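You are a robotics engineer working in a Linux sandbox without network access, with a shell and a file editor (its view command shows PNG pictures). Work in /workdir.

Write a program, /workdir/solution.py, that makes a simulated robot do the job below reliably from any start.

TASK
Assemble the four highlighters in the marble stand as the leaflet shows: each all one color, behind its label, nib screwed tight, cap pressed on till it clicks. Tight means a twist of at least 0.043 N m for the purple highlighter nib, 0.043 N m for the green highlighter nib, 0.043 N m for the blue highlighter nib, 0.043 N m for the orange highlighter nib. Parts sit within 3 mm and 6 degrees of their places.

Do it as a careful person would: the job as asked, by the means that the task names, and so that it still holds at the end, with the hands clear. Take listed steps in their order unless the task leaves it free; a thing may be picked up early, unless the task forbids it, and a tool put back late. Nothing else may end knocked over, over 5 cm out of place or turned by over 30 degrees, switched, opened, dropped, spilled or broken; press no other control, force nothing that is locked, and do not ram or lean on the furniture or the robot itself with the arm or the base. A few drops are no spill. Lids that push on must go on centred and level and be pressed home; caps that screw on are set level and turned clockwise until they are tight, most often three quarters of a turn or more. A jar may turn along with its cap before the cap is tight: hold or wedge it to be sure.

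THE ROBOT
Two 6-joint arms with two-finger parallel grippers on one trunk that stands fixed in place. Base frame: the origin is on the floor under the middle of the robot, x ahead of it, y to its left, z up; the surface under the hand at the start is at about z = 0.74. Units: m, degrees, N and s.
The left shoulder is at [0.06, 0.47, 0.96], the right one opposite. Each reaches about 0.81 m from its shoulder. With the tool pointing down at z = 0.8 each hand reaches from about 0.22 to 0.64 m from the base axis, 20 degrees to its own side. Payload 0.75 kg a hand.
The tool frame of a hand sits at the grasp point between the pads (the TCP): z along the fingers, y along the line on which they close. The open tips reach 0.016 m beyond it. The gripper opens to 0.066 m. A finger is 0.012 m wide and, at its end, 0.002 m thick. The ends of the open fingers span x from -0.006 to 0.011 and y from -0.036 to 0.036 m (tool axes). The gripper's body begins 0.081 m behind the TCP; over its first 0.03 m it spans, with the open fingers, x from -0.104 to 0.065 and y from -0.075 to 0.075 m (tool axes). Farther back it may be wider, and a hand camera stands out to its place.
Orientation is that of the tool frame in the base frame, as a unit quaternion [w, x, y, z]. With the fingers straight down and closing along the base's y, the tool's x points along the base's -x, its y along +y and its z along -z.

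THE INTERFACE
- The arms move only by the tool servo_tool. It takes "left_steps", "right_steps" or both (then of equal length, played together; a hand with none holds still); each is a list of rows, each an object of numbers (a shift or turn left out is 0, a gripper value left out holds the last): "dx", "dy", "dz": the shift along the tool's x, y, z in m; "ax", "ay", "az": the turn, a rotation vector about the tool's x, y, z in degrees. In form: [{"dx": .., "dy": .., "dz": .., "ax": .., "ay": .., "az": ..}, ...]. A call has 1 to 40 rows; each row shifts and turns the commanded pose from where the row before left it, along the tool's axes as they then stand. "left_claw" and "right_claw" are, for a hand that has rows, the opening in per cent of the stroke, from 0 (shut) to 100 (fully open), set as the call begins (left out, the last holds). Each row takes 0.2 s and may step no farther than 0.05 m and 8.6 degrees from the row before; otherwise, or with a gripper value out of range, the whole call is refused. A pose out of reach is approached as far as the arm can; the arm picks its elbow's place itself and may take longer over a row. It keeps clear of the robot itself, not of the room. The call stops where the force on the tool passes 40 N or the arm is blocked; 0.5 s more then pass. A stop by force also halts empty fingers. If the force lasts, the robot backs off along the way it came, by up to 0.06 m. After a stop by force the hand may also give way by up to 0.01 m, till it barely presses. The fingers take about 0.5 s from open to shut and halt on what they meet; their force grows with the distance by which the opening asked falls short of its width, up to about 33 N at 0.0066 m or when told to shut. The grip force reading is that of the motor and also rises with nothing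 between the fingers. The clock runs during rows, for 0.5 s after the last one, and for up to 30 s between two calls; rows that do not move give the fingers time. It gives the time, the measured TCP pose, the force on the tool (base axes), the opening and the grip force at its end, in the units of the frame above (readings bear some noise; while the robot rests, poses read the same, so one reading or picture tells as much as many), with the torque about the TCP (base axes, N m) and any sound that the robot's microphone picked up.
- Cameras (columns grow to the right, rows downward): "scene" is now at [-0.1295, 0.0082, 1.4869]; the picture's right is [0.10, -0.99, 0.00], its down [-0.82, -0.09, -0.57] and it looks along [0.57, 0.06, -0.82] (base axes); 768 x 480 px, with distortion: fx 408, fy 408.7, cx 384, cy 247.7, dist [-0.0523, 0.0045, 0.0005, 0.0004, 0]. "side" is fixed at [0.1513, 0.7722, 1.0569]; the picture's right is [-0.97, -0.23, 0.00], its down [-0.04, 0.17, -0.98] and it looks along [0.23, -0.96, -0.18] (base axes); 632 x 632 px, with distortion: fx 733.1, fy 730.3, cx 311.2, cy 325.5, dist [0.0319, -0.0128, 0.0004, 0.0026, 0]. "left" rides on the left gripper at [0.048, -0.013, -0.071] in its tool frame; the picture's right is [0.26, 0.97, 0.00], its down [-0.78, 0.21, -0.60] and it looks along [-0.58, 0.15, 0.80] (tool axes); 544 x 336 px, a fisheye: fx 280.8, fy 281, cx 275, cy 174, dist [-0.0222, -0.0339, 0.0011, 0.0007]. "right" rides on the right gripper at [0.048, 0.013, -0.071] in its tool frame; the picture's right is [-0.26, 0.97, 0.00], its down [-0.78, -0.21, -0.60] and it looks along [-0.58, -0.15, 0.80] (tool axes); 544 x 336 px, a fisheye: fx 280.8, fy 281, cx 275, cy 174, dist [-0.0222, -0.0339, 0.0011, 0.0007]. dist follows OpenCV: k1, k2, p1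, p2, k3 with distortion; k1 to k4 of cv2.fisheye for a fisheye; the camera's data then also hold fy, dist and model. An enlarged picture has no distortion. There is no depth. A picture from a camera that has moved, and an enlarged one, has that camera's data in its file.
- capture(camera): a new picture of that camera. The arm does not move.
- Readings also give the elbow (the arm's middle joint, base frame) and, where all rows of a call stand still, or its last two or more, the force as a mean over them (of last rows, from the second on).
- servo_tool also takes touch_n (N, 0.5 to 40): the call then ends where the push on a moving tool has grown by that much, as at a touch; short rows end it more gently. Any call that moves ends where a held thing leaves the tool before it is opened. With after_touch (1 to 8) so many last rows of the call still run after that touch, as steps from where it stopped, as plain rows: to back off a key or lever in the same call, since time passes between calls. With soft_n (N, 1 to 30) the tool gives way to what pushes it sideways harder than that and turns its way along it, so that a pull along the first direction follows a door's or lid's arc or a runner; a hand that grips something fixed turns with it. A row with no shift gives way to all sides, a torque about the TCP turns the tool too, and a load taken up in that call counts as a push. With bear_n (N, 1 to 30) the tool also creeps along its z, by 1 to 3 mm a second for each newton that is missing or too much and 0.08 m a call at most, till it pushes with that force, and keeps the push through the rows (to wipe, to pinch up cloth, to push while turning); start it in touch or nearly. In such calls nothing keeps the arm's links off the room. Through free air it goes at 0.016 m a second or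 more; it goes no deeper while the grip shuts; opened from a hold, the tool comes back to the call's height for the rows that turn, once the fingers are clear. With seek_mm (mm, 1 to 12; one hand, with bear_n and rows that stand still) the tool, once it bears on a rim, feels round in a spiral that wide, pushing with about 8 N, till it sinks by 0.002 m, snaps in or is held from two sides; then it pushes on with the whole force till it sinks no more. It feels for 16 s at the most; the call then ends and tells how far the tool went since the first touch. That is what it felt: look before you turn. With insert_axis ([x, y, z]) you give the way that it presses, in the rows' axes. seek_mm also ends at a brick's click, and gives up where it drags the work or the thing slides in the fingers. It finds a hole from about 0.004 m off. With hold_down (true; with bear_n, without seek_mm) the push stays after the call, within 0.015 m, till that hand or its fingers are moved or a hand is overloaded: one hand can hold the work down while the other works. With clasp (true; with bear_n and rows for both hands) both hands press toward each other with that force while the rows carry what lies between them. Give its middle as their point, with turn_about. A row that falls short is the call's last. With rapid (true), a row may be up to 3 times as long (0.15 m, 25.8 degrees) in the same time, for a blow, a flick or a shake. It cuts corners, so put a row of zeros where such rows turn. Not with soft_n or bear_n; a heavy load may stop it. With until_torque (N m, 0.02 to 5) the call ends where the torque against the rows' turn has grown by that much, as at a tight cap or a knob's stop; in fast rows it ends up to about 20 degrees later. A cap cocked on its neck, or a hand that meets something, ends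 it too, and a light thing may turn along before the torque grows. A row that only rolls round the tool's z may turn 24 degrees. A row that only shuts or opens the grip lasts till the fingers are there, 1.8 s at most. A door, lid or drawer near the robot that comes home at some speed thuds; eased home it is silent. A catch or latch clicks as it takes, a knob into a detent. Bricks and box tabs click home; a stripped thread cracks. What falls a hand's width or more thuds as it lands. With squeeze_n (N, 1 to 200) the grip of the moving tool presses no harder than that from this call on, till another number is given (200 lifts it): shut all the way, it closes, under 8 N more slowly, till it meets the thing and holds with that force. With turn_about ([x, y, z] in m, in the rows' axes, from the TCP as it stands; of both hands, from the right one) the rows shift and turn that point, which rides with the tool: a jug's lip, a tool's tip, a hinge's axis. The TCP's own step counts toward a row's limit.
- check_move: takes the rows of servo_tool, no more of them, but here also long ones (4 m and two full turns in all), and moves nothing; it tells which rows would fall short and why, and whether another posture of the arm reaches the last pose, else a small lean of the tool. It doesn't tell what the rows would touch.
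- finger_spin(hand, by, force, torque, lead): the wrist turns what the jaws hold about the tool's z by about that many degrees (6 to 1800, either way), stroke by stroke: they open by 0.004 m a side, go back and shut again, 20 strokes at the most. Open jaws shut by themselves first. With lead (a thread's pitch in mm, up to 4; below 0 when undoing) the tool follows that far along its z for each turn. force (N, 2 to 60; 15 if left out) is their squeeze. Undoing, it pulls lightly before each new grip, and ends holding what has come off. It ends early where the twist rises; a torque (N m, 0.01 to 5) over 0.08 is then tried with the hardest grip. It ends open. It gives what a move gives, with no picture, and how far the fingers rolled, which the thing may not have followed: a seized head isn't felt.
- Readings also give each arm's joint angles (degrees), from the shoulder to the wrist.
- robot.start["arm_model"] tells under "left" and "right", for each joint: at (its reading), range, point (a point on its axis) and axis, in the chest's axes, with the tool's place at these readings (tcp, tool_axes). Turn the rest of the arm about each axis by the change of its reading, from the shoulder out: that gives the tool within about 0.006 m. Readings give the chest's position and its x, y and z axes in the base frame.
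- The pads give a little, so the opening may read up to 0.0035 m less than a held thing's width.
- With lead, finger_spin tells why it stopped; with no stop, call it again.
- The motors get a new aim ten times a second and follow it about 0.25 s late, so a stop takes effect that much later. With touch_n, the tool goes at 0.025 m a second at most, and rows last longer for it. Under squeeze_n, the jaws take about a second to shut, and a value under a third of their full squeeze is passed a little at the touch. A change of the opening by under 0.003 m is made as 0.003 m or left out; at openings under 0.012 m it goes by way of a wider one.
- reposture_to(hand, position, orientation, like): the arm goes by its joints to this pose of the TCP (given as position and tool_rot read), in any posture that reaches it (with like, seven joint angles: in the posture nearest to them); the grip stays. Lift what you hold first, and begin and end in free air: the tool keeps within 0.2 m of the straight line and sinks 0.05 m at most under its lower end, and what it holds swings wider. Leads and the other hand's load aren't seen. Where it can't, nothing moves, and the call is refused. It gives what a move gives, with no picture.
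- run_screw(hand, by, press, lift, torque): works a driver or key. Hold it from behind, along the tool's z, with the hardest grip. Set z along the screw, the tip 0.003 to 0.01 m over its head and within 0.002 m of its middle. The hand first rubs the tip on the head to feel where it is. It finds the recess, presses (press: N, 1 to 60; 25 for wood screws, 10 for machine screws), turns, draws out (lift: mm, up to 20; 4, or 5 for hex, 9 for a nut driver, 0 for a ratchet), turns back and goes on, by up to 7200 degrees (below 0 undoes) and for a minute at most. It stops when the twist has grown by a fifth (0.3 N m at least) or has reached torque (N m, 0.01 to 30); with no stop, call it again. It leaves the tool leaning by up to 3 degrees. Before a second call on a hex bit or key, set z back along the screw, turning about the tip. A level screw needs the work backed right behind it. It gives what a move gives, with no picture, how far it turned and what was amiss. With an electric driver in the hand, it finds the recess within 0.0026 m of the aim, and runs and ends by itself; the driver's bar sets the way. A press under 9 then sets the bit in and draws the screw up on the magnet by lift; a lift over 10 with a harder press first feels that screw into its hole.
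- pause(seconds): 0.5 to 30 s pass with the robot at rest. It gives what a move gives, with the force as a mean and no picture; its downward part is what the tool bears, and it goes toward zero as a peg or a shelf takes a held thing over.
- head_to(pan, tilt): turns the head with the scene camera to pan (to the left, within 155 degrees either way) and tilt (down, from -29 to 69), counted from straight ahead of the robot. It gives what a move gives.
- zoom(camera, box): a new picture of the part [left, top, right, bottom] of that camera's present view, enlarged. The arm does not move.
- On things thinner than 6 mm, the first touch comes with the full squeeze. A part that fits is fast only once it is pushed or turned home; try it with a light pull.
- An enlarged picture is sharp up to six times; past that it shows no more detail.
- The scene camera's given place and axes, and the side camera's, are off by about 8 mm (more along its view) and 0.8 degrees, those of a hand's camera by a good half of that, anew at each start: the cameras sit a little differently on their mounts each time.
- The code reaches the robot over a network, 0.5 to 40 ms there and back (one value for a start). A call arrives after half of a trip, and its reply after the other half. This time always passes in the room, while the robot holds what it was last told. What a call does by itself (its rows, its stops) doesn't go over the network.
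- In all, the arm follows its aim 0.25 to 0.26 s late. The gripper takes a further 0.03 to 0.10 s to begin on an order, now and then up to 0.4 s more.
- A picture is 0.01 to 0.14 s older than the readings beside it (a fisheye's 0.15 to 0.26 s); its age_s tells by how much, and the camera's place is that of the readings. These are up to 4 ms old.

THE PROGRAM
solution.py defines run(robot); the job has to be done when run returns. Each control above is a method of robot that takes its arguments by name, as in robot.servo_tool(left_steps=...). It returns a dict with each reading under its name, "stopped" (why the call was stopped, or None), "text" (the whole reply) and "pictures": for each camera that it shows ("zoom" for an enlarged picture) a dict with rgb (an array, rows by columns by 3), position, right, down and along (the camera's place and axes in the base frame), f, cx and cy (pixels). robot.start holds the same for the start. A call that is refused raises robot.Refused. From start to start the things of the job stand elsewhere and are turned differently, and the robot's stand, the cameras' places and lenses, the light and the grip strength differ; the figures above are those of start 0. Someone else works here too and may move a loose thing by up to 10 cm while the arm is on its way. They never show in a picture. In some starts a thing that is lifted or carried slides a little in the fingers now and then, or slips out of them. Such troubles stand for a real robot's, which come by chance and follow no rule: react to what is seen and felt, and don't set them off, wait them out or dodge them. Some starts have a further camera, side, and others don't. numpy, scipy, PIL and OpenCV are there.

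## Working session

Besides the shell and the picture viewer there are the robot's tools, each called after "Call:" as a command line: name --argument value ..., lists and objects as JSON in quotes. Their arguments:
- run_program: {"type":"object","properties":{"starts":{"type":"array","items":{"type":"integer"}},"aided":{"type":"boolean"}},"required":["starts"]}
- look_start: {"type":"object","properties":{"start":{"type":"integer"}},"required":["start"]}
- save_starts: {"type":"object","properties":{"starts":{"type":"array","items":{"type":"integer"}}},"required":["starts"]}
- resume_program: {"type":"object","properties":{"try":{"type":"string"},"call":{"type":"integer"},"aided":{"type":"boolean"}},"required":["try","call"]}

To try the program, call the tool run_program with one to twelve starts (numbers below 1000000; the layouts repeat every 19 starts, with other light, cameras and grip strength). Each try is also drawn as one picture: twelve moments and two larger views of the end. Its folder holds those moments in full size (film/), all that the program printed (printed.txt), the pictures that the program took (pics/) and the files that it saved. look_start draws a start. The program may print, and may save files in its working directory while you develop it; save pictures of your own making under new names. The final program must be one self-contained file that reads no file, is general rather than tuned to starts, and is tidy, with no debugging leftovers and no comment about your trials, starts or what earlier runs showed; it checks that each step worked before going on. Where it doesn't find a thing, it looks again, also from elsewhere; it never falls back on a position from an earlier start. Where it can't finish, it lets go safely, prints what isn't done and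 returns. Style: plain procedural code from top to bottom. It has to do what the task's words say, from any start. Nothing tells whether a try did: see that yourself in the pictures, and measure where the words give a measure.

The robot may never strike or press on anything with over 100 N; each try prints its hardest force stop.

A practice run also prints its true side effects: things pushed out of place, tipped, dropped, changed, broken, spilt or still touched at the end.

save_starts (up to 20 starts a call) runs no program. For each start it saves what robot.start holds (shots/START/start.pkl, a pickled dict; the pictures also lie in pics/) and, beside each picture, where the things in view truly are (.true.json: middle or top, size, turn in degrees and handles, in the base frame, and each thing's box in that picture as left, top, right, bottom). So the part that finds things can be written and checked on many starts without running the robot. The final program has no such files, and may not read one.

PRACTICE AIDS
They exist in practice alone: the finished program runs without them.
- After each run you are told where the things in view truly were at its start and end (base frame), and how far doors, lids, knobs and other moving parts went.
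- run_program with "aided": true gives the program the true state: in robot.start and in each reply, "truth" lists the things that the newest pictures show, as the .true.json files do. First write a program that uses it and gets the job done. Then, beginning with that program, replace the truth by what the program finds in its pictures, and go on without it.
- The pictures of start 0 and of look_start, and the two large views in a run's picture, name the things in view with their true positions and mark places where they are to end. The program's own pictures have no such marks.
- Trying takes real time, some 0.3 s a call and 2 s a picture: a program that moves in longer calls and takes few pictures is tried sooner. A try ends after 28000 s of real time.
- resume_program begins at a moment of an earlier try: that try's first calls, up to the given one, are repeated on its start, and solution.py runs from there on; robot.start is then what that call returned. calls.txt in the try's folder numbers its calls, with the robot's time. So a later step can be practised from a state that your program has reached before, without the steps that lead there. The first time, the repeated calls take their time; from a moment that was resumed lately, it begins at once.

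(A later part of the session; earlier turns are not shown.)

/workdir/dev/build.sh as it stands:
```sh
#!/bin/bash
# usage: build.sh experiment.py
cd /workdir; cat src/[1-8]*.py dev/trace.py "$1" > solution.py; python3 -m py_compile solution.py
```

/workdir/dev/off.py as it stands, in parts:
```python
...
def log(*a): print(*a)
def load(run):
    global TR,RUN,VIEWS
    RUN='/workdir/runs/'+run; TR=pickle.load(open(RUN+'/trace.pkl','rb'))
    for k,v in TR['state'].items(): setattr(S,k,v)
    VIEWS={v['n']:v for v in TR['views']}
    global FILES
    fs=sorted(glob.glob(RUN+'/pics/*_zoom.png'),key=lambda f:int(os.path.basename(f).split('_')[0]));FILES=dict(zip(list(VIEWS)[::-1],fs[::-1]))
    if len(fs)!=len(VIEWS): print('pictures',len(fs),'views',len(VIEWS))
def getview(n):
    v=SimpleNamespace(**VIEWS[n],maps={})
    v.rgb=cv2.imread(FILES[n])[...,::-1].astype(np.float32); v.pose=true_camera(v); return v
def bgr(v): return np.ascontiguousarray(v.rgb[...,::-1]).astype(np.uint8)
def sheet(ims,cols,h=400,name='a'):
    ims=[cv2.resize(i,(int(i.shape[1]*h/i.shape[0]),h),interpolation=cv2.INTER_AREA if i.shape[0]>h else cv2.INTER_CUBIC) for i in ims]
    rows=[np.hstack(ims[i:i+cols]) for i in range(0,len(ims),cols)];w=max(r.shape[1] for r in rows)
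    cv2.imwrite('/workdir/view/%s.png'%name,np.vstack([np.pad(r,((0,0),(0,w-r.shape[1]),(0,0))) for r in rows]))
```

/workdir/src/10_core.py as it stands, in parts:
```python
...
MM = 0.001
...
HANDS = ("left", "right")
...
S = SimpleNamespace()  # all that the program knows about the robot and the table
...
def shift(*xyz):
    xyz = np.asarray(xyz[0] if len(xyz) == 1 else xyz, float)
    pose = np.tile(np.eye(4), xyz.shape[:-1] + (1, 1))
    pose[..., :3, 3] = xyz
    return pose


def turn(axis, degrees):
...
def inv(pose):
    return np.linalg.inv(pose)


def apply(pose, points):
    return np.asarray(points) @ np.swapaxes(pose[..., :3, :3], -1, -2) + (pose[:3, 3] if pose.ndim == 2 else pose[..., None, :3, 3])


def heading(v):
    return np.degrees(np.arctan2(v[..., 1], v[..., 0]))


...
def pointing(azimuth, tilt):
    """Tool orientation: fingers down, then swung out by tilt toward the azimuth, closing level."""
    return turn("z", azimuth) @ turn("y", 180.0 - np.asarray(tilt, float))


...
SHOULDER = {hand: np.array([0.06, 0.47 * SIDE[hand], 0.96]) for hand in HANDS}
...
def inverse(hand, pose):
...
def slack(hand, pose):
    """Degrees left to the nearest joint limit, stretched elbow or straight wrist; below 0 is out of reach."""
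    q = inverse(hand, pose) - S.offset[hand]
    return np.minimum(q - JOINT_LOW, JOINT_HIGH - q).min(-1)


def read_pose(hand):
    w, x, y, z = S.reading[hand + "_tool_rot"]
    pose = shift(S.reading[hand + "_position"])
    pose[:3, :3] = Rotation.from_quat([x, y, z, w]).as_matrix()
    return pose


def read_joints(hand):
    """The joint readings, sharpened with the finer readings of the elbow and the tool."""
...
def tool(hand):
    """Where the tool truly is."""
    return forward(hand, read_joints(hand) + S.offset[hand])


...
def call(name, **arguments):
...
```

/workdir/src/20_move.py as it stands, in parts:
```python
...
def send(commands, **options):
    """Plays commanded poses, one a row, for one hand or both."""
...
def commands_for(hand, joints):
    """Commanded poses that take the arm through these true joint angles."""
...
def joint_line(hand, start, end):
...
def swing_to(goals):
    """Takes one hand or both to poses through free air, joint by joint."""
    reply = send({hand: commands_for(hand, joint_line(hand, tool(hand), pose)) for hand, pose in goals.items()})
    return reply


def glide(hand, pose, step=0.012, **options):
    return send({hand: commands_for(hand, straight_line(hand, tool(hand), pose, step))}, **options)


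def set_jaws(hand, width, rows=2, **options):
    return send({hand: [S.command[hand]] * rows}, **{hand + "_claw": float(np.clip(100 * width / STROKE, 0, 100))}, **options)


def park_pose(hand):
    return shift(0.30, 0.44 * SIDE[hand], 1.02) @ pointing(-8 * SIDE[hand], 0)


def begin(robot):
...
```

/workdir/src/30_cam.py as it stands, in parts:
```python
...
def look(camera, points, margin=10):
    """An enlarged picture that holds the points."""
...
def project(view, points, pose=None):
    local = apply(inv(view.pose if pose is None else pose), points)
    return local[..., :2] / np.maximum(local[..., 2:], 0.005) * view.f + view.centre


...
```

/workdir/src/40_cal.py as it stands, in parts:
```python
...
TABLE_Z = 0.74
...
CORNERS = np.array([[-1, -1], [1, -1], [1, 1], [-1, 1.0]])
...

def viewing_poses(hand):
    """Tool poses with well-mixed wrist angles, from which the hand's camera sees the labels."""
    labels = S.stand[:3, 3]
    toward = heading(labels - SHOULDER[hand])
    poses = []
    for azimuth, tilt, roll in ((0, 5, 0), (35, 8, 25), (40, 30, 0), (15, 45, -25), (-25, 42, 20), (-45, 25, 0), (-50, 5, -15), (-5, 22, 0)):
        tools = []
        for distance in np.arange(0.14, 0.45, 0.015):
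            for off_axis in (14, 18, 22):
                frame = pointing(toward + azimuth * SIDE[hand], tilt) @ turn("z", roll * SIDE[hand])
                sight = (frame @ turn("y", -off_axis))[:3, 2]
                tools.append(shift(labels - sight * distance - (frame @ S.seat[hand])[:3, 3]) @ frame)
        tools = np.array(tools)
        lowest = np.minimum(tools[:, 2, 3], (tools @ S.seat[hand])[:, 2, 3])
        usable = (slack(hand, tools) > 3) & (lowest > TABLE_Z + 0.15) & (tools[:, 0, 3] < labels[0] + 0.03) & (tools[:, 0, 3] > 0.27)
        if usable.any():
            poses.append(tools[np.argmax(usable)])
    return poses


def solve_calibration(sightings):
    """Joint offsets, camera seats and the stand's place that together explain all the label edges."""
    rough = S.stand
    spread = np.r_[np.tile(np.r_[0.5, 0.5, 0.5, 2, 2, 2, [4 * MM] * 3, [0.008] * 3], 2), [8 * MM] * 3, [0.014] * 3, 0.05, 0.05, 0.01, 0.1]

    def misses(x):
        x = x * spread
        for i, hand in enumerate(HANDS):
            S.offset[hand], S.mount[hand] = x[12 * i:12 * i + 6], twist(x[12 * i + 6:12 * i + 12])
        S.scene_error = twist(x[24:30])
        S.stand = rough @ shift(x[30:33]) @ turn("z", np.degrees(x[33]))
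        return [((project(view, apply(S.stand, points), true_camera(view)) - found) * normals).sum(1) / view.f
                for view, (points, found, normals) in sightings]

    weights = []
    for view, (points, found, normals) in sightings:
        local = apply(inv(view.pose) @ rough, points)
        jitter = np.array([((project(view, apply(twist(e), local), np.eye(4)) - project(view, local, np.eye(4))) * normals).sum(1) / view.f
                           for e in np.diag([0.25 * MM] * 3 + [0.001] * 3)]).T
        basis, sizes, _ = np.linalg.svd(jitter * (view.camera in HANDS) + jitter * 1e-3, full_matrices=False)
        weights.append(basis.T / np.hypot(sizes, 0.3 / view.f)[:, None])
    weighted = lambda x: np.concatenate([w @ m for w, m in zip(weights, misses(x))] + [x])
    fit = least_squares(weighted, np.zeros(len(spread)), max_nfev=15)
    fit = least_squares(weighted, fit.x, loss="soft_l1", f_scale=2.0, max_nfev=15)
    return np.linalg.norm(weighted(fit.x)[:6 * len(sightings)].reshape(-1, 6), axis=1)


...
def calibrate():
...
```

View /workdir/view/a.png

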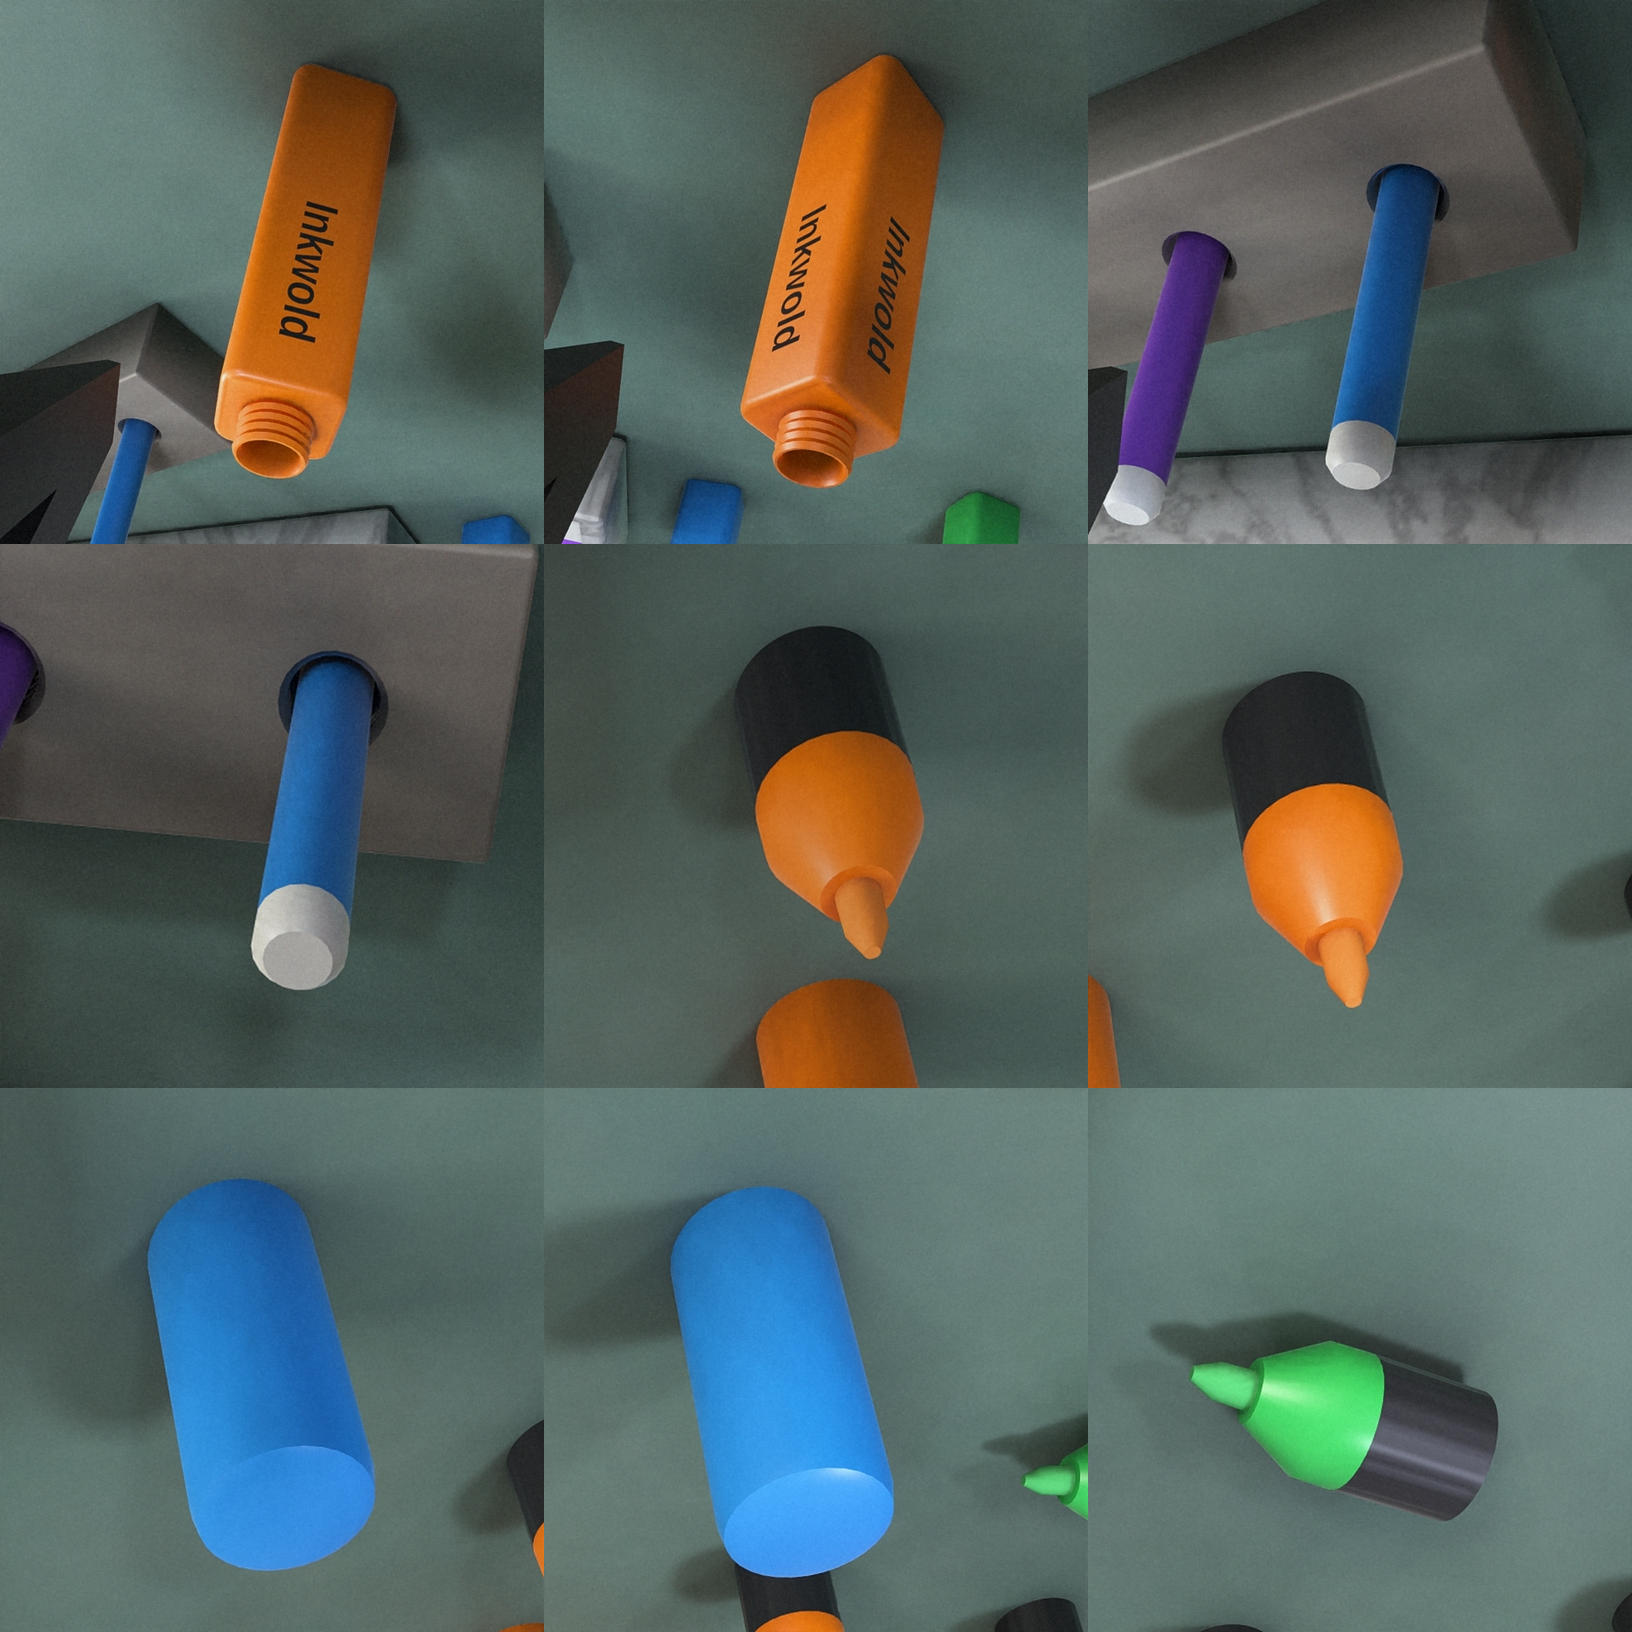

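```bash
cd /workdir; python3 - <<'E'
import re
s=open('src/40_cal.py').read()
a=s.index('def viewing_poses'); b=s.index('def solve_calibration')
s=s[:a]+'''def viewing_poses(hand, count):
    """Tool poses with well-mixed joint angles, from which the hand's camera sees the labels."""
    labels = S.stand[:3, 3]
    azimuth, tilt, roll, off_axis, distance = np.random.default_rng(1).uniform([-80, -10, -50, 8, 0.15], [80, 55, 50, 28, 0.30], (4000, 5)).T
    frames = pointing(heading(labels - SHOULDER[hand]) + azimuth, tilt) @ turn("z", roll)
    sight = (frames @ turn("y", -off_axis))[:, :3, 2]
    tools = shift(labels - sight * distance[:, None] - (frames @ S.seat[hand])[:, :3, 3]) @ frames
    lowest = apply(tools, [[0.07, 0, -0.07], [0, 0.04, 0.016], [0, -0.04, 0.016], [0, 0.08, -0.09], [0, -0.08, -0.09]])[..., 2].min(1)
    tools = tools[(slack(hand, tools) > 6) & (lowest > TABLE_Z + 0.13) & (tools[:, 0, 3] < labels[0] + 0.02) & (tools[:, 0, 3] > 0.29)]
    joints = inverse(hand, tools)
    modest = (abs(joints[:, 3]) < 70) & (joints[:, 4] > 28)
    tools, joints = tools[modest], joints[modest] * [2, 2, 2, 1, 1, 0.7]
    chosen = [np.argmax(joints[:, 4])]
    while len(chosen) < count:
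        chosen.append(np.argmax(np.linalg.norm(joints[:, None] - joints[chosen], axis=2).min(1)))
    tour = [chosen.pop(0)]
    while chosen:
        tour.append(chosen.pop(np.argmin(abs(joints[chosen] - joints[tour[-1]]).max(1))))
    return tools[tour]


'''+s[b:]
s=s.replace('viewing_poses(hand):\n            swing','viewing_poses(hand, 10):\n            swing')
open('src/40_cal.py','w').write(s)
s=open('src/20_move.py').read()
s=s.replace('''    reply = send({hand: commands_for(hand, joint_line(hand, tool(hand), pose)) for hand, pose in goals.items()})
    return reply''','''    commands = {hand: commands_for(hand, joint_line(hand, tool(hand), pose)) for hand, pose in goals.items()}
    return send({hand: poses + poses[-1:] * 2 for hand, poses in commands.items()})''')
open('src/20_move.py','w').write(s)
exec(open('/workdir/dev/off.py').read())
load('009_start0')
for h in HANDS:
    P=viewing_poses(h,10); print(np.c_[inverse(h,P).round(0),P[:,:3,3].round(3)])
E
cat > dev/e2.py <<'E'
def dev(h):
    return "cmd-act q", (inverse(h,S.command[h])-read_joints(h)).round(2), "xyz mm", ((S.command[h]-read_pose(h))[:3,3]*1000).round(1), "F", S.reading[h+"_contact_force"]
def main(robot):
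    begin(robot); calibrate()
    h='right'
    P=shift(.27,-.36,.86)@pointing(20,0)@shift(0,0,0)
    P=shift(.36,-.38,.86)@pointing(20,0)
    swing_to({h:P}); log(*dev(h))
    r=robot.check_move(right_steps=[dict(dz=0.01)]); log(r['text'])
    r=robot.check_move(right_steps=[dict(dz=-0.9)]); log(r['text'])
    set_jaws(h,0.02)
    glide(h,shift(0,0,-.08)@P); log(*dev(h), tool(h)[:3,3])
    r=glide(h,shift(0,0,-.135)@P,0.004,touch_n=3); log(r['text']); log('touch',*dev(h), tool(h)[:3,3])
    for i in range(2):
        r=send({h:[S.command[h]]*3}); log('still',*dev(h), tool(h)[:3,3])
    S.command[h]=read_pose(h)
    glide(h,P); log('up',*dev(h), tool(h)[:3,3])
    glide(h,shift(0,0,-.08)@P); log('down',*dev(h), tool(h)[:3,3])
    for k in range(2):
        Q=shift(0.02*k,0,0.03*k)@P
        x,y,z,w=Rotation.from_matrix(Q[:3,:3]).as_quat()
        r=call('reposture_to',hand=h,position=Q[:3,3].tolist(),orientation=[w,x,y,z]); S.command[h]=Q
        log(r['text'][-400:]); log('repost',*dev(h), tool(h)[:3,3])
        glide(h,shift(0,0,-.08)@P); log('down',*dev(h), tool(h)[:3,3])
    glide(h,shift(0,0,-.098)@P,0.004); log('down',*dev(h), tool(h)[:3,3])
    r=send({h:[S.command[h]]*10},bear_n=4); log(r['text']); log('bear',*dev(h), tool(h)[:3,3])
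    r=send({h:[S.command[h]]*3}); log('still',*dev(h), tool(h)[:3,3])
    glide(h,P); log('up',*dev(h), tool(h)[:3,3])
    glide(h,shift(0,0,-.08)@P); log('down',*dev(h), tool(h)[:3,3])
    set_jaws(h,0.066)
    swing_to({h:park_pose(h)})
    T={t['name']:np.array(t['centre']) for t in robot.start['truth']}
    def view(hand,name,az,tilt,dist,r,hh,off=12):
        c=T[name]; F=pointing(az,tilt); s=(F@turn('y',-off))[:3,2]
        P=shift(c-s*dist-(F@S.seat[hand])[:3,3])@F
        log(name,P[:3,3],slack(hand,P)); swing_to({hand:shift(0,0,.06)@P});swing_to({hand:P})
        v=look(hand,[c+[x*r,y*r,z*hh] for x,y in CORNERS for z in(-1,1)],5); _T['keep'].setdefault(name,[]).append(v.n)
    for az,t in((-70,42),(-25,40),(-45,10)): view('left','orange highlighter barrel',az,t,.17,.012,.045)
    swing_to({'left':park_pose('left')})
    for az,t in((10,42),(55,42),(30,5)):
        view('right','orange highlighter nib',az,t,.17,.01,.022)
    for az,t in((-10,42),(60,42),(30,5)):
        view('right','green barrel cap',az,t,.16,.012,.025)
    view('right','green highlighter nib',60,20,.17,.02,.01)
    for az,t in((60,42),(80,35),(50,10)):view('right','green ink cartridge',az,t,.17,.006,.04)
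E
dev/build.sh dev/e2.py
```

```text
[[ -46.      42.      46.      -3.      86.      -6.       0.444    0.056    0.957]
 [ -27.      38.      72.     -44.      57.      55.       0.517    0.103    0.906]
 [ -41.      28.      87.     -26.      31.      88.       0.468    0.053    0.914]
 [ -29.      22.     105.     -67.      30.     119.       0.472    0.139    0.895]
 [ -43.      19.      97.     -18.      33.     -13.       0.422    0.085    0.924]
 [ -61.      30.      75.      30.      51.      -7.       0.41     0.005    0.947]
 [ -32.      48.      43.     -27.      75.      75.       0.529    0.067    0.939]
 [ -74.      56.      42.      49.      83.     -54.       0.367   -0.05     0.902]
 [ -66.      44.      63.      42.      63.    -116.       0.407   -0.018    0.899]
 [ -66.      21.     106.      62.      31.    -100.       0.354    0.047    0.896]]
[[  43.      44.      42.      -1.      91.      -1.       0.468   -0.089    0.957]
 [  54.      38.      69.     -22.      60.      62.       0.445   -0.047    0.888]
 [  42.      15.      94.       4.      45.      20.       0.433   -0.124    0.962]
 [  37.      38.      70.      15.      52.     -30.       0.504   -0.081    0.887]
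 [  18.      29.      90.      55.      55.     -50.       0.51    -0.186    0.912]
 [  26.      16.     112.      66.      29.    -114.       0.459   -0.173    0.911]
 [  25.      39.      70.      42.      63.    -119.       0.521   -0.123    0.909]
 [  57.      22.     103.     -55.      29.      38.       0.415   -0.074    0.904]
 [  70.      19.     109.     -65.      43.     143.       0.337   -0.07     0.905]
 [  76.      47.      59.     -49.      81.     141.       0.338    0.019    0.903]]
```

Call:
run_program --starts '[0]' --aided true

```text
start 0: the program ran to its end; ended at 180 s after 108 calls; force stops 0; side effects: none; picture: runs/010_start0/film.png
truly, at the start (base frame, m): marble desk stand middle [0.507, -0.034, 0.758], turned -101.0 degrees; purple highlighter barrel middle [0.335, -0.151, 0.783], turned 5.0 degrees; purple ink cartridge middle [0.384, 0.018, 0.782], turned -90.0 degrees; green highlighter barrel middle [0.506, 0.211, 0.783], turned -115.0 degrees; green ink cartridge middle [0.384, -0.066, 0.782], turned -90.0 degrees; blue highlighter barrel middle [0.524, 0.107, 0.783], turned 180.0 degrees; blue ink cartridge middle [0.385, 0.06, 0.782], turned -90.0 degrees; orange highlighter barrel middle [0.346, 0.162, 0.783], turned -140.0 degrees; orange ink cartridge middle [0.384, -0.024, 0.782], turned -90.0 degrees; purple highlighter nib middle [0.457, -0.187, 0.761], turned -85.0 degrees; purple barrel cap middle [0.581, -0.304, 0.764], turned -99.0 degrees; green highlighter nib middle [0.407, -0.22, 0.749], turned -67.0 degrees; green barrel cap middle [0.302, -0.271, 0.764], turned -105.0 degrees; blue highlighter nib middle [0.397, -0.135, 0.761], turned -108.0 degrees; blue barrel cap middle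 [0.404, -0.304, 0.764], turned -53.0 degrees; orange highlighter nib middle [0.461, -0.257, 0.761], turned -91.0 degrees
truly, at the end (base frame, m): marble desk stand middle [0.507, -0.034, 0.758], turned -101.0 degrees; purple highlighter barrel middle [0.335, -0.151, 0.783], turned 5.0 degrees; purple ink cartridge middle [0.384, 0.018, 0.782], turned -90.0 degrees; green highlighter barrel middle [0.506, 0.211, 0.783], turned -115.0 degrees; green ink cartridge middle [0.384, -0.066, 0.782], turned -90.0 degrees; blue highlighter barrel middle [0.524, 0.107, 0.783], turned 180.0 degrees; blue ink cartridge middle [0.385, 0.06, 0.782], turned -90.0 degrees; orange highlighter barrel middle [0.346, 0.162, 0.783], turned -140.0 degrees; orange ink cartridge middle [0.384, -0.024, 0.782], turned -90.0 degrees; purple highlighter nib middle [0.457, -0.187, 0.761], turned -85.0 degrees; purple barrel cap middle [0.581, -0.304, 0.764], turned -99.0 degrees; green highlighter nib middle [0.407, -0.22, 0.749], turned -67.0 degrees; green barrel cap middle [0.302, -0.271, 0.764], turned -105.0 degrees; blue highlighter nib middle [0.397, -0.135, 0.761], turned -108.0 degrees; blue barrel cap middle [0.404, -0.304, 0.764], turned -53.0 degrees; orange highlighter nib middle [0.461, -0.257, 0.761], turned -91.0 degrees
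```

```bash
cd /workdir; cut -c1-420 runs/010_start0/log.txt | grep -v "^left_\|^chest\|^head\|^clock"
```

```text
[47 82s] calibration 21 [0.2 1.1 2.1 1.4 1.2 1.5 1.6 1.  1.5 0.8 2.4 0.9 1.  0.4 0.6 0.9 1.5 0.8 1.1 1.3 1.3] {'left': array([ 0.0638, -0.0346,  0.1052,  1.1285,  0.3807,  2.4891]), 'right': array([ 0.0944,  0.1237, -0.4769,  0.6331, -0.7987, -2.8189])} [array([-0.0053, -0.0012, -0.0027, -0.0023, -0.0018,  0.0022]), array([-0.0037, -0.0002, -0.0023, -0.0016,  0.0027,  0.0003])] [ 0.5079 -0.0303  0.7764 -0.     -0.   
[48 86s] cmd-act q [ 0.2   0.69  0.32 -0.65 -0.36  0.4 ] xyz mm [-1.8 -1.2 -5.1] F [2.2, -0.5, 3.6]
[48 86s] every row is in reach
[48 86s] right hand would fall short: row 1 (row 1: joint 5 at its end (1 is at the shoulder); short by 0.526 m and 0.0 degrees; no clear posture reaches the last pose from here)
[50 89s] cmd-act q [-0.28  0.65  0.39 -0.83 -0.04  0.52] xyz mm [-3.8 -4.4 -4.7] F [1.3, 0.6, 3.5] [ 0.3628 -0.3774  0.7827]
[51 91s] TEXT servo_tool stopped in row 9 (right hand): the force on the tool changed by as much as was asked; the commanded pose now lies on the row's line, as far along as the tool got []
[51 91s] clock: 91.0
right_position: [0.3579, -0.3801, 0.7563]
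right_tool_rot: [0.003, -0.154, 0.988, 0.002]
right_contact_force: [0.1, 0.0, 7.9]
right_moment: [-0.19, 0.0, -0.02]
right_width: 0.0202
right_grasp_force: 0.5
right_joint angles: [16.7, 21.2, 0.0, 129.7, 0.4, 28.8, -1.5]
right_elbow: [0.2172, -0.4229, 1.218]
right joints allow a turn about the tool's z of: [170.0, -170.0]
stopped in row 9 (right hand): the force on the tool changed by as much as was asked; the commanded pose now lies on the row's line, as far along as the tool got
[51 91s] touch cmd-act q [-0.21  6.27 -1.16 -1.35 -4.58  1.09] xyz mm [  2.3  -2.6 -31.4] F [0.1, 0.0, 7.9] [ 0.3634 -0.3768  0.7569]
[52 92s] still cmd-act q [-0.2   6.28 -1.16 -1.36 -4.58  1.1 ] xyz mm [  2.3  -2.6 -31.5] F [1.3, 1.1, 5.0] [ 0.3634 -0.3769  0.757 ]
[53 93s] still cmd-act q [-0.18  6.28 -1.16 -1.44 -4.58  1.2 ] xyz mm [  2.3  -2.6 -31.5] F [1.0, 0.4, 4.2] [ 0.3634 -0.3769  0.757 ]
[54 96s] up cmd-act q [-0.11 -0.89 -0.94  0.29  0.64 -0.2 ] xyz mm [5.5 1.9 8.4] F [-1.1, -1.0, -5.8] [ 0.3607 -0.3817  0.859 ]
[55 98s] down cmd-act q [ 0.27  0.91  0.14 -0.15 -0.59  0.09] xyz mm [-2.1  0.6 -5.3] F [0.9, 0.3, 3.2] [ 0.3603 -0.3797  0.7834]
[56 99s] 73]
right_tool_rot: [-0.019, -0.173, 0.985, -0.002]
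right_contact_force: [-0.8, 0.2, -5.0]
right_moment: [0.03, -0.19, 0.0]
right_width: 0.0202
right_grasp_force: 0.1
right_joint angles: [16.7, 6.8, 0.0, 126.1, 0.1, 49.5, -3.3]
right_elbow: [0.1511, -0.4429, 1.2511]
[56 99s] repost cmd-act q [ 0.03 -2.   -0.5  -0.09  0.19  0.  ] xyz mm [ 6.3  1.8 12.7] F [-0.8, 0.2, -5.0] [ 0.3587 -0.378   0.8483]
[57 100s] down cmd-act q [-0.25 -0.    0.46 -0.21 -0.8   0.23] xyz mm [-0.3 -1.8 -1.4] F [2.1, 0.9, 2.8] [ 0.3592 -0.3799  0.7793]
[58 102s] 5]
right_tool_rot: [-0.02, -0.175, 0.984, -0.004]
right_contact_force: [-0.7, -0.6, -5.2]
right_moment: [-0.01, -0.2, 0.01]
right_width: 0.0202
right_grasp_force: 0.1
right_joint angles: [15.9, 6.2, 0.0, 119.7, -0.3, 56.5, -4.0]
right_elbow: [0.1481, -0.4453, 1.252]
[58 102s] repost cmd-act q [-0.2  -1.88 -0.62  0.28  0.16 -0.26] xyz mm [ 5.8  1.2 13.5] F [-0.7, -0.6, -5.2] [ 0.379  -0.3774  0.8777]
[59 104s] down cmd-act q [ 0.12  0.14  0.21 -0.24 -0.57  0.47] xyz mm [-0.3  0.2 -1.1] F [2.4, -0.5, 3.4] [ 0.3587 -0.3804  0.7794]
[60 105s] down cmd-act q [-0.05 -0.02 -0.56  0.17 -0.56  0.08] xyz mm [6.2 2.1 1.6] F [-5.2, -1.6, 2.9] [ 0.3587 -0.379   0.7609]
[61 108s] clock: 107.8
right_position: [0.3539, -0.3823, 0.7566]
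right_tool_rot: [-0.012, -0.151, 0.988, -0.004]
right_contact_force: [-7.5, -2.2, 6.1]
right_mean force: [-7.03, -2.33, 7.45]
right_moment: [-0.05, -0.12, -0.02]
right_width: 0.0202
right_grasp_force: 0.0
right_joint angles: [16.8, 21.4, 0.0, 129.3, -0.5, 30.8, -0.3]
right_elbow: [0.2181, -0.4231, 1.2179]
right joints allow a turn about the tool's z of: [170.0, -170.0]
[61 108s] bear cmd-act q [ 0.03 -0.83 -0.34  0.11 -0.08 -0.09] xyz mm [5.6 1.8 5.3] F [-7.5, -2.2, 6.1] [ 0.3594 -0.3792  0.757 ]
[62 109s] still cmd-act q [ 0.03 -0.84 -0.31  0.1  -0.07 -0.09] xyz mm [5.4 1.7 5.3] F [-4.9, -0.8, 3.0] [ 0.3596 -0.3791  0.7571]
[63 111s] up cmd-act q [ 0.05 -1.95 -1.06 -0.32  0.96  0.6 ] xyz mm [ 7.3  1.5 14.9] F [-0.9, -0.4, -4.5] [ 0.3588 -0.3814  0.8527]
[64 113s] down cmd-act q [ 0.24 -0.61  0.31  0.02 -0.1   0.33] xyz mm [-0.5  1.   2.5] F [2.4, 0.6, 4.2] [ 0.359  -0.3814  0.7756]
[66 118s] orange highlighter barrel [0.3396 0.2179 0.8624] 12.080039000352421
[69 124s] orange highlighter barrel [0.3045 0.1958 0.8643] 7.25937472351281
[72 133s] orange highlighter barrel [0.3522 0.1743 0.8793] 33.01748770992707
[76 142s] orange highlighter nib [ 0.4094 -0.2798  0.8408] 5.891235945591166
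[79 148s] orange highlighter nib [ 0.4407 -0.3096  0.8408] 15.441828332408186
[82 156s] orange highlighter nib [ 0.4715 -0.2666  0.8577] 41.91977636967639
[85 162s] green barrel cap [ 0.2537 -0.2762  0.8379] 17.336491722757785
[88 168s] green barrel cap [ 0.2904 -0.3182  0.8379] 5.780785380104703
[91 172s] green barrel cap [ 0.315  -0.2791  0.8511] 28.837195406040415
[94 174s] green highlighter nib [ 0.4083 -0.2449  0.8435] 18.59057160802285
[97 175s] green ink cartridge [ 0.3683 -0.1202  0.8618] -2.6005843932757386
[100 177s] green ink cartridge [ 0.3896 -0.1123  0.8679] 18.820116314363197
[103 178s] green ink cartridge [ 0.3917 -0.0779  0.8787] 37.10298855367877
[106 180s] real time 162
```

```bash
cd /workdir; python3 - <<'E'
exec(open('/workdir/dev/off.py').read())
ims=[cv2.imread(glob.glob('shots/%d/pics/*scene.png'%i)[0])[90:340,230:660] for i in range(19)]
sheet(ims,4,250,'b')
load('010_start0')
print(TR['keep'])
sheet([bgr(getview(n)) for k in TR['keep'].values() for n in k],5,340)
E
```

```text
{'orange highlighter barrel': [69, 72, 75], 'orange highlighter nib': [79, 82, 85], 'green barrel cap': [88, 91, 94], 'green highlighter nib': [97], 'green ink cartridge': [100, 103, 106]}
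```

View /workdir/view/b.png

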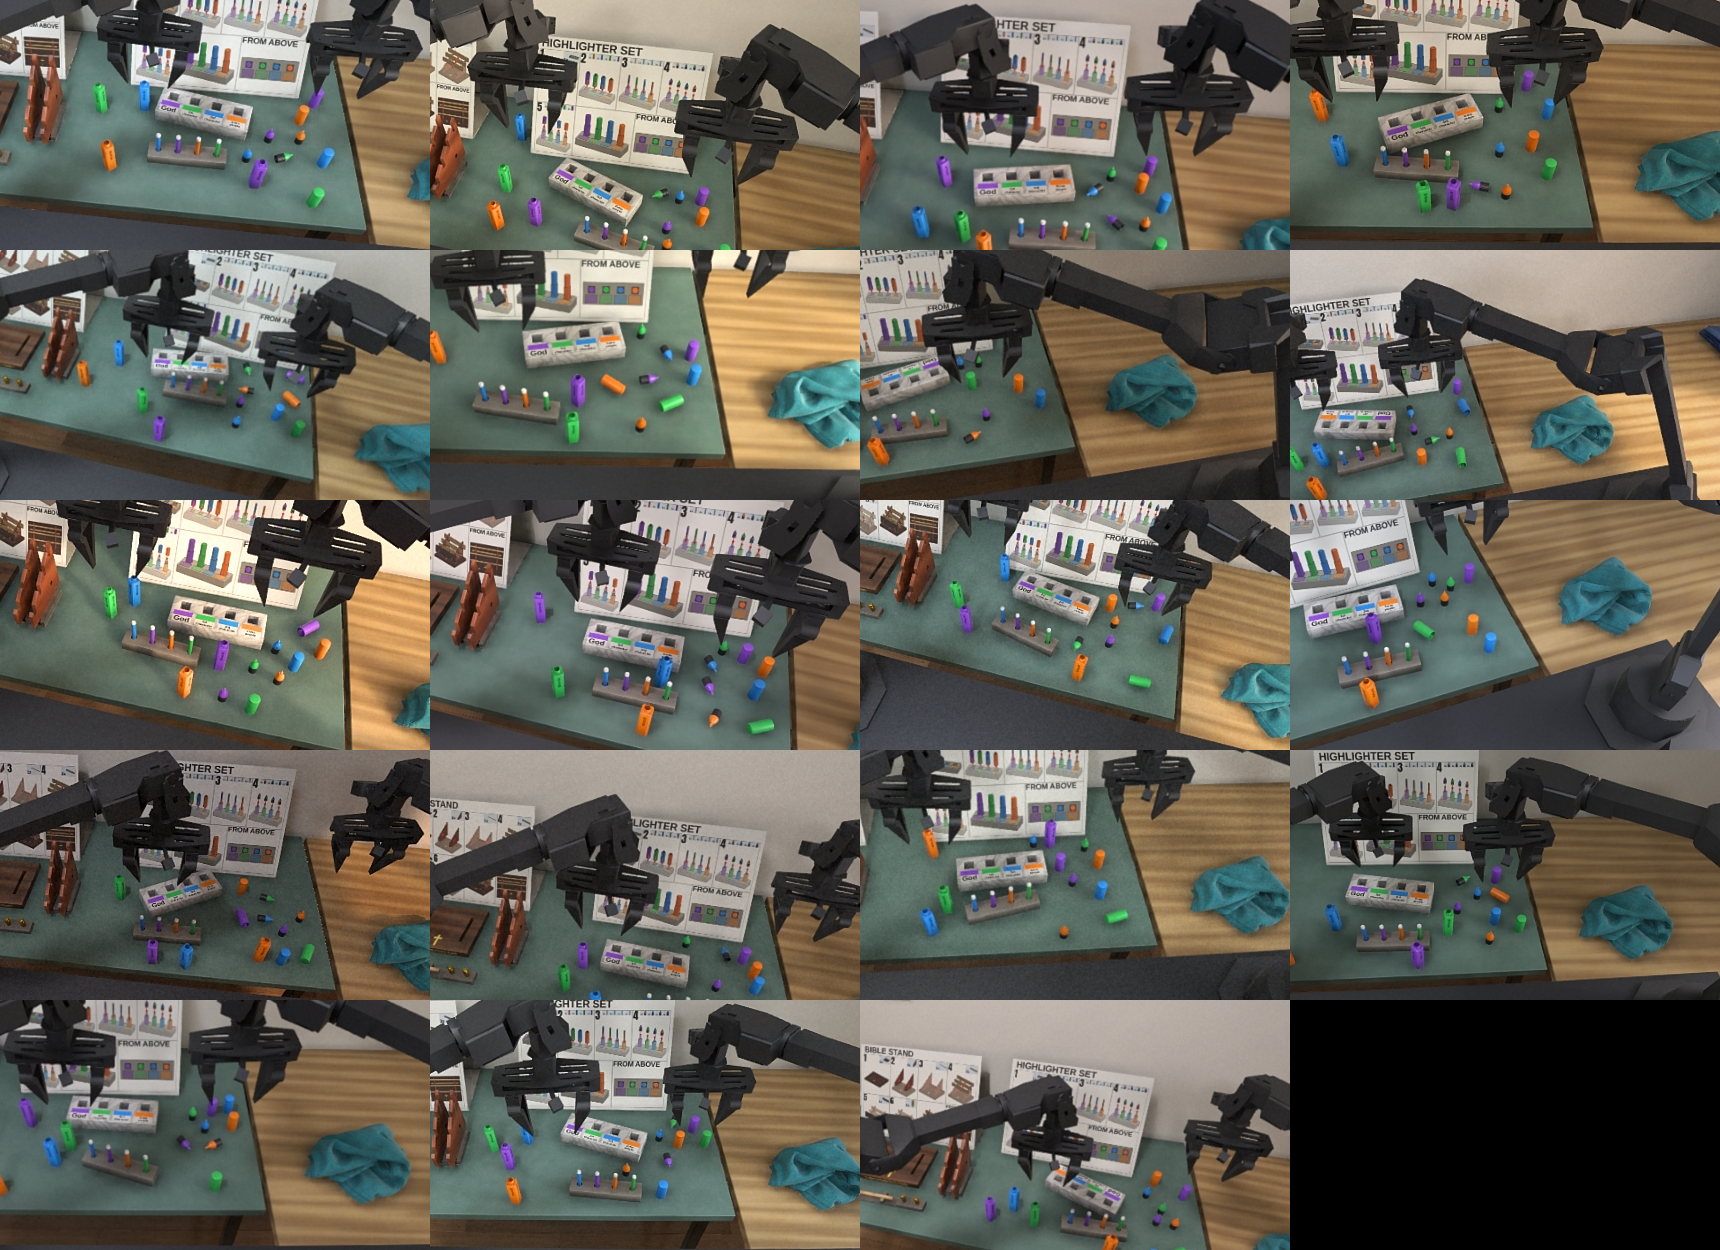

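View /workdir/view/a.png

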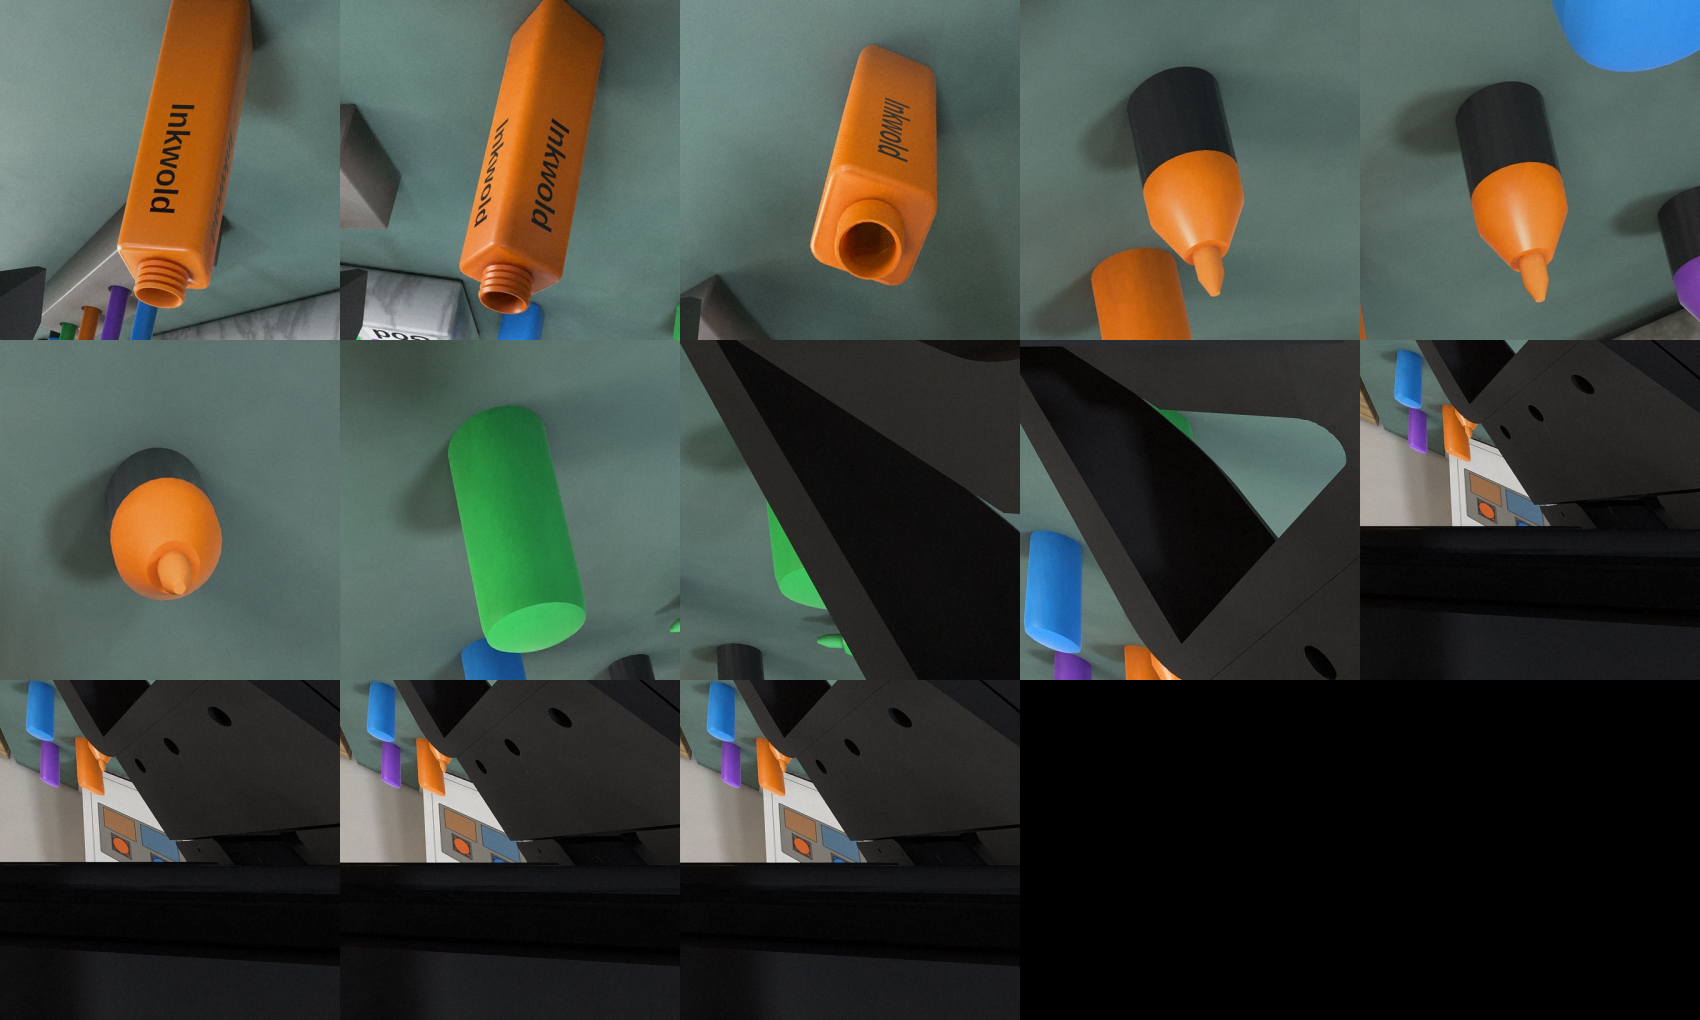

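```bash
cd /workdir; python3 - <<'E'
exec(open('/workdir/dev/off.py').read())
load('010_start0')
for n,name,k,r,c,w in TR['calls']:
    if n>=83:
        S.reading=r
        print(n,r['clock'],len(k.get('right_steps',[])),inverse('right',c['right']).round(0),c['right'][:3,3].round(3),read_joints('right').round(0),r['right_position'],r['right_contact_force'],r['stopped'])
E
grep -n -i "short\|clear\|near" runs/010_start0/calls.txt | head; sed -n 86,93p runs/010_start0/calls.txt | cut -c1-300
```

```text
83 160.5 18 [26. 20. 90. -1. 65. -1.] [ 0.471 -0.27   0.917] [26. 21. 91. -0. 64. -2.] [0.4678, -0.2727, 0.9077] [-7.5, -4.5, -2.1] None
84 162.0 5 [26. 25. 96.  0. 55. -1.] [ 0.466 -0.27   0.853] [26. 26. 96. -0. 55. -1.] [0.4665, -0.2723, 0.8498] [2.0, 0.0, 2.8] None
86 166.4 19 [ 74.  -8. 145. -56.  54. 126.] [ 0.254 -0.28   0.901] [ 74.  -7. 145. -57.  53. 126.] [0.2541, -0.2802, 0.8926] [2.9, 5.6, -3.5] None
87 168.1 6 [ 74.   6. 148. -68.  46. 144.] [ 0.253 -0.281  0.837] [ 74.   7. 148. -68.  46. 144.] [0.2537, -0.2798, 0.8335] [0.9, 1.9, 3.8] None
89 170.8 34 [  12.  -20.  156.   69.   32. -102.] [ 0.286 -0.32   0.898] [ 56.   1. 150. -30.  41.  76.] [0.2178, -0.3524, 0.8118] [4.9, 6.1, -2.5] None
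90 171.5 39 [  12.   -3.  160.  103.   31. -142.] [ 0.286 -0.32   0.839] [ 56.   1. 150. -30.  41.  76.] [0.2179, -0.3523, 0.8117] [5.0, 5.4, -0.4] None
92 172.9 20 [ 37.  -4. 124.  -1.  55.  10.] [ 0.316 -0.282  0.918] [ 58.  11. 138. -16.  58.  82.] [0.1971, -0.3414, 0.8115] [-3.3, -5.5, 1.6] None
93 173.6 17 [ 37.   3. 129.  -1.  42.  11.] [ 0.318 -0.28   0.858] [ 58.  11. 138. -16.  58.  82.] [0.1968, -0.3411, 0.8115] [-2.9, -4.2, 1.5] None
95 174.4 24 [ 28.   6. 114.  15.  42. -40.] [ 0.41  -0.247  0.914] [ 58.  11. 138. -16.  58.  82.] [0.1969, -0.3409, 0.8115] [-3.6, -4.4, 2.0] None
96 175.1 28 [ 28.  15. 118.  20.  32. -45.] [ 0.409 -0.247  0.843] [ 58.  11. 138. -16.  58.  82.] [0.1969, -0.3409, 0.8115] [-2.6, -4.4, 2.0] None
98 175.9 30 [ 44.   5. 120.  41.  16. -49.] [ 0.37  -0.121  0.935] [ 58.  11. 138. -16.  58.  82.] [0.197, -0.3408, 0.8115] [-1.9, -4.6, 1.1] None
99 176.6 35 [ 44.  15. 123.  85.  11. -94.] [ 0.369 -0.121  0.861] [ 58.  11. 138. -16.  58.  82.] [0.1971, -0.3407, 0.8115] [-1.7, -3.4, 1.6] None
101 177.4 32 [ 38.  14. 104.  36.  40. -63.] [ 0.391 -0.114  0.926] [ 58.  11. 138. -16.  58.  82.] [0.1972, -0.3406, 0.8116] [-2.5, -4.1, 0.9] None
102 178.1 35 [ 38.  21. 108.  46.  32. -75.] [ 0.39  -0.114  0.867] [ 58.  11. 138. -16.  58.  82.] [0.1972, -0.3405, 0.8116] [-1.2, -3.8, 1.0] None
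104 178.9 27 [50. 26. 77. -0. 68.  2.] [ 0.393 -0.082  0.937] [ 58.  11. 138. -16.  58.  82.] [0.1973, -0.3404, 0.8116] [-2.5, -3.1, 1.9] None
105 179.6 22 [50. 30. 82. -0. 58.  2.] [ 0.393 -0.082  0.877] [ 58.  11. 138. -16.  58.  82.] [0.1974, -0.3404, 0.8116] [-2.4, -2.7, 0.7] None
86 162.0 s servo_tool
87 162.0 s zoom
88 166.4 s servo_tool
89 168.1 s servo_tool
90 168.1 s zoom
91 170.8 s servo_tool
92 171.5 s servo_tool
93 171.5 s zoom
```

```bash
cd /workdir; python3 - <<'E'
exec(open('/workdir/dev/off.py').read())
load('010_start0')
for n,name,k,r,c,w in TR['calls']:
    if n in(87,89,90,92): print(n,{a:b for a,b in r.items() if not a.startswith(('left_','chest','head','right_'))})
E
```

```text
87 {'stopped': None, 'clock': 168.1, "right joints allow a turn about the tool's z of": [20.0, -40.0]}
89 {'stopped': None, 'clock': 170.8, 'right hand out of reach, approached as far as the arm can': "row 10 (row 10: the arm would meet the robot's body; short by 0.006 m and 4.0 degrees)", "right joints allow a turn about the tool's z of": [30.0, 0.0]}
90 {'stopped': None, 'clock': 171.5, 'right hand out of reach, approached as far as the arm can': "row 1 (row 1: the arm would meet the robot's body; short by 0.013 m and 8.0 degrees)", "right joints allow a turn about the tool's z of": [30.0, 0.0]}
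92 {'stopped': None, 'clock': 172.9, 'right hand out of reach, approached as far as the arm can': "row 4 (row 4: the arm would meet the robot's body; short by 0.005 m and 6.0 degrees)", "right joints allow a turn about the tool's z of": [0.0, 0.0]}
```

```bash
cd /workdir; python3 - <<'E'
exec(open('/workdir/dev/off.py').read())
load('010_start0'); cal=(S.offset,S.mount,S.scene_error)
load('009_start0'); S.offset,S.mount,S.scene_error=cal
R={n:r for n,name,k,r,c,w in TR['calls']}
ims=[]
def ortho(n,plane,val,a0,a1,z0,z1,ppm):
    v=getview(n); S.reading=R[max(k for k in R if k<n)]; T=tool('right')
    print(n,'cam in tool',(inv(T)@v.pose)[:3,3].round(3))
    A,Z=np.meshgrid(np.arange(a0,a1,1/ppm),np.arange(z0,z1,1/ppm))
    P=np.stack([A,np.full_like(A,val),Z] if plane=='y' else [np.full_like(A,val),A,Z],-1)*MM
    px=project(v,apply(T,P.reshape(-1,3))).reshape(A.shape+(2,)).astype(np.float32)
    im=cv2.remap(((bgr(v)/255.)**0.5*255).astype(np.uint8),px,None,cv2.INTER_LINEAR)
    for a in range(a0,a1,10):
        cv2.line(im,(int((a-a0)*ppm),0),(int((a-a0)*ppm),9999),(0,255,255) if a==0 else (90,140,90),1); cv2.putText(im,str(a),(int((a-a0)*ppm),10),0,.33,(0,255,255))
    for z in range(z0,z1,10):
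        cv2.line(im,(0,int((z-z0)*ppm)),(9999,int((z-z0)*ppm)),(0,255,255) if z==0 else (90,140,90),1); cv2.putText(im,str(z),(0,int((z-z0)*ppm)),0,.33,(0,255,255))
    return im
ims=[ortho(54,'y',33,-120,80,-210,30,3.2),ortho(58,'x',0,-100,100,-210,30,3.2),ortho(62,'x',0,-100,100,-210,30,3.2),ortho(55,'y',33,-50,50,-90,30,6.4),ortho(59,'x',0,-70,70,-90,30,6.4)]
sheet(ims,3,768)
E
```

```text
54 cam in tool [ 0.098  0.294 -0.058]
58 cam in tool [-0.296  0.099 -0.066]
62 cam in tool [ 0.293 -0.097 -0.06 ]
55 cam in tool [ 0.098  0.294 -0.058]
59 cam in tool [-0.296  0.099 -0.066]
```

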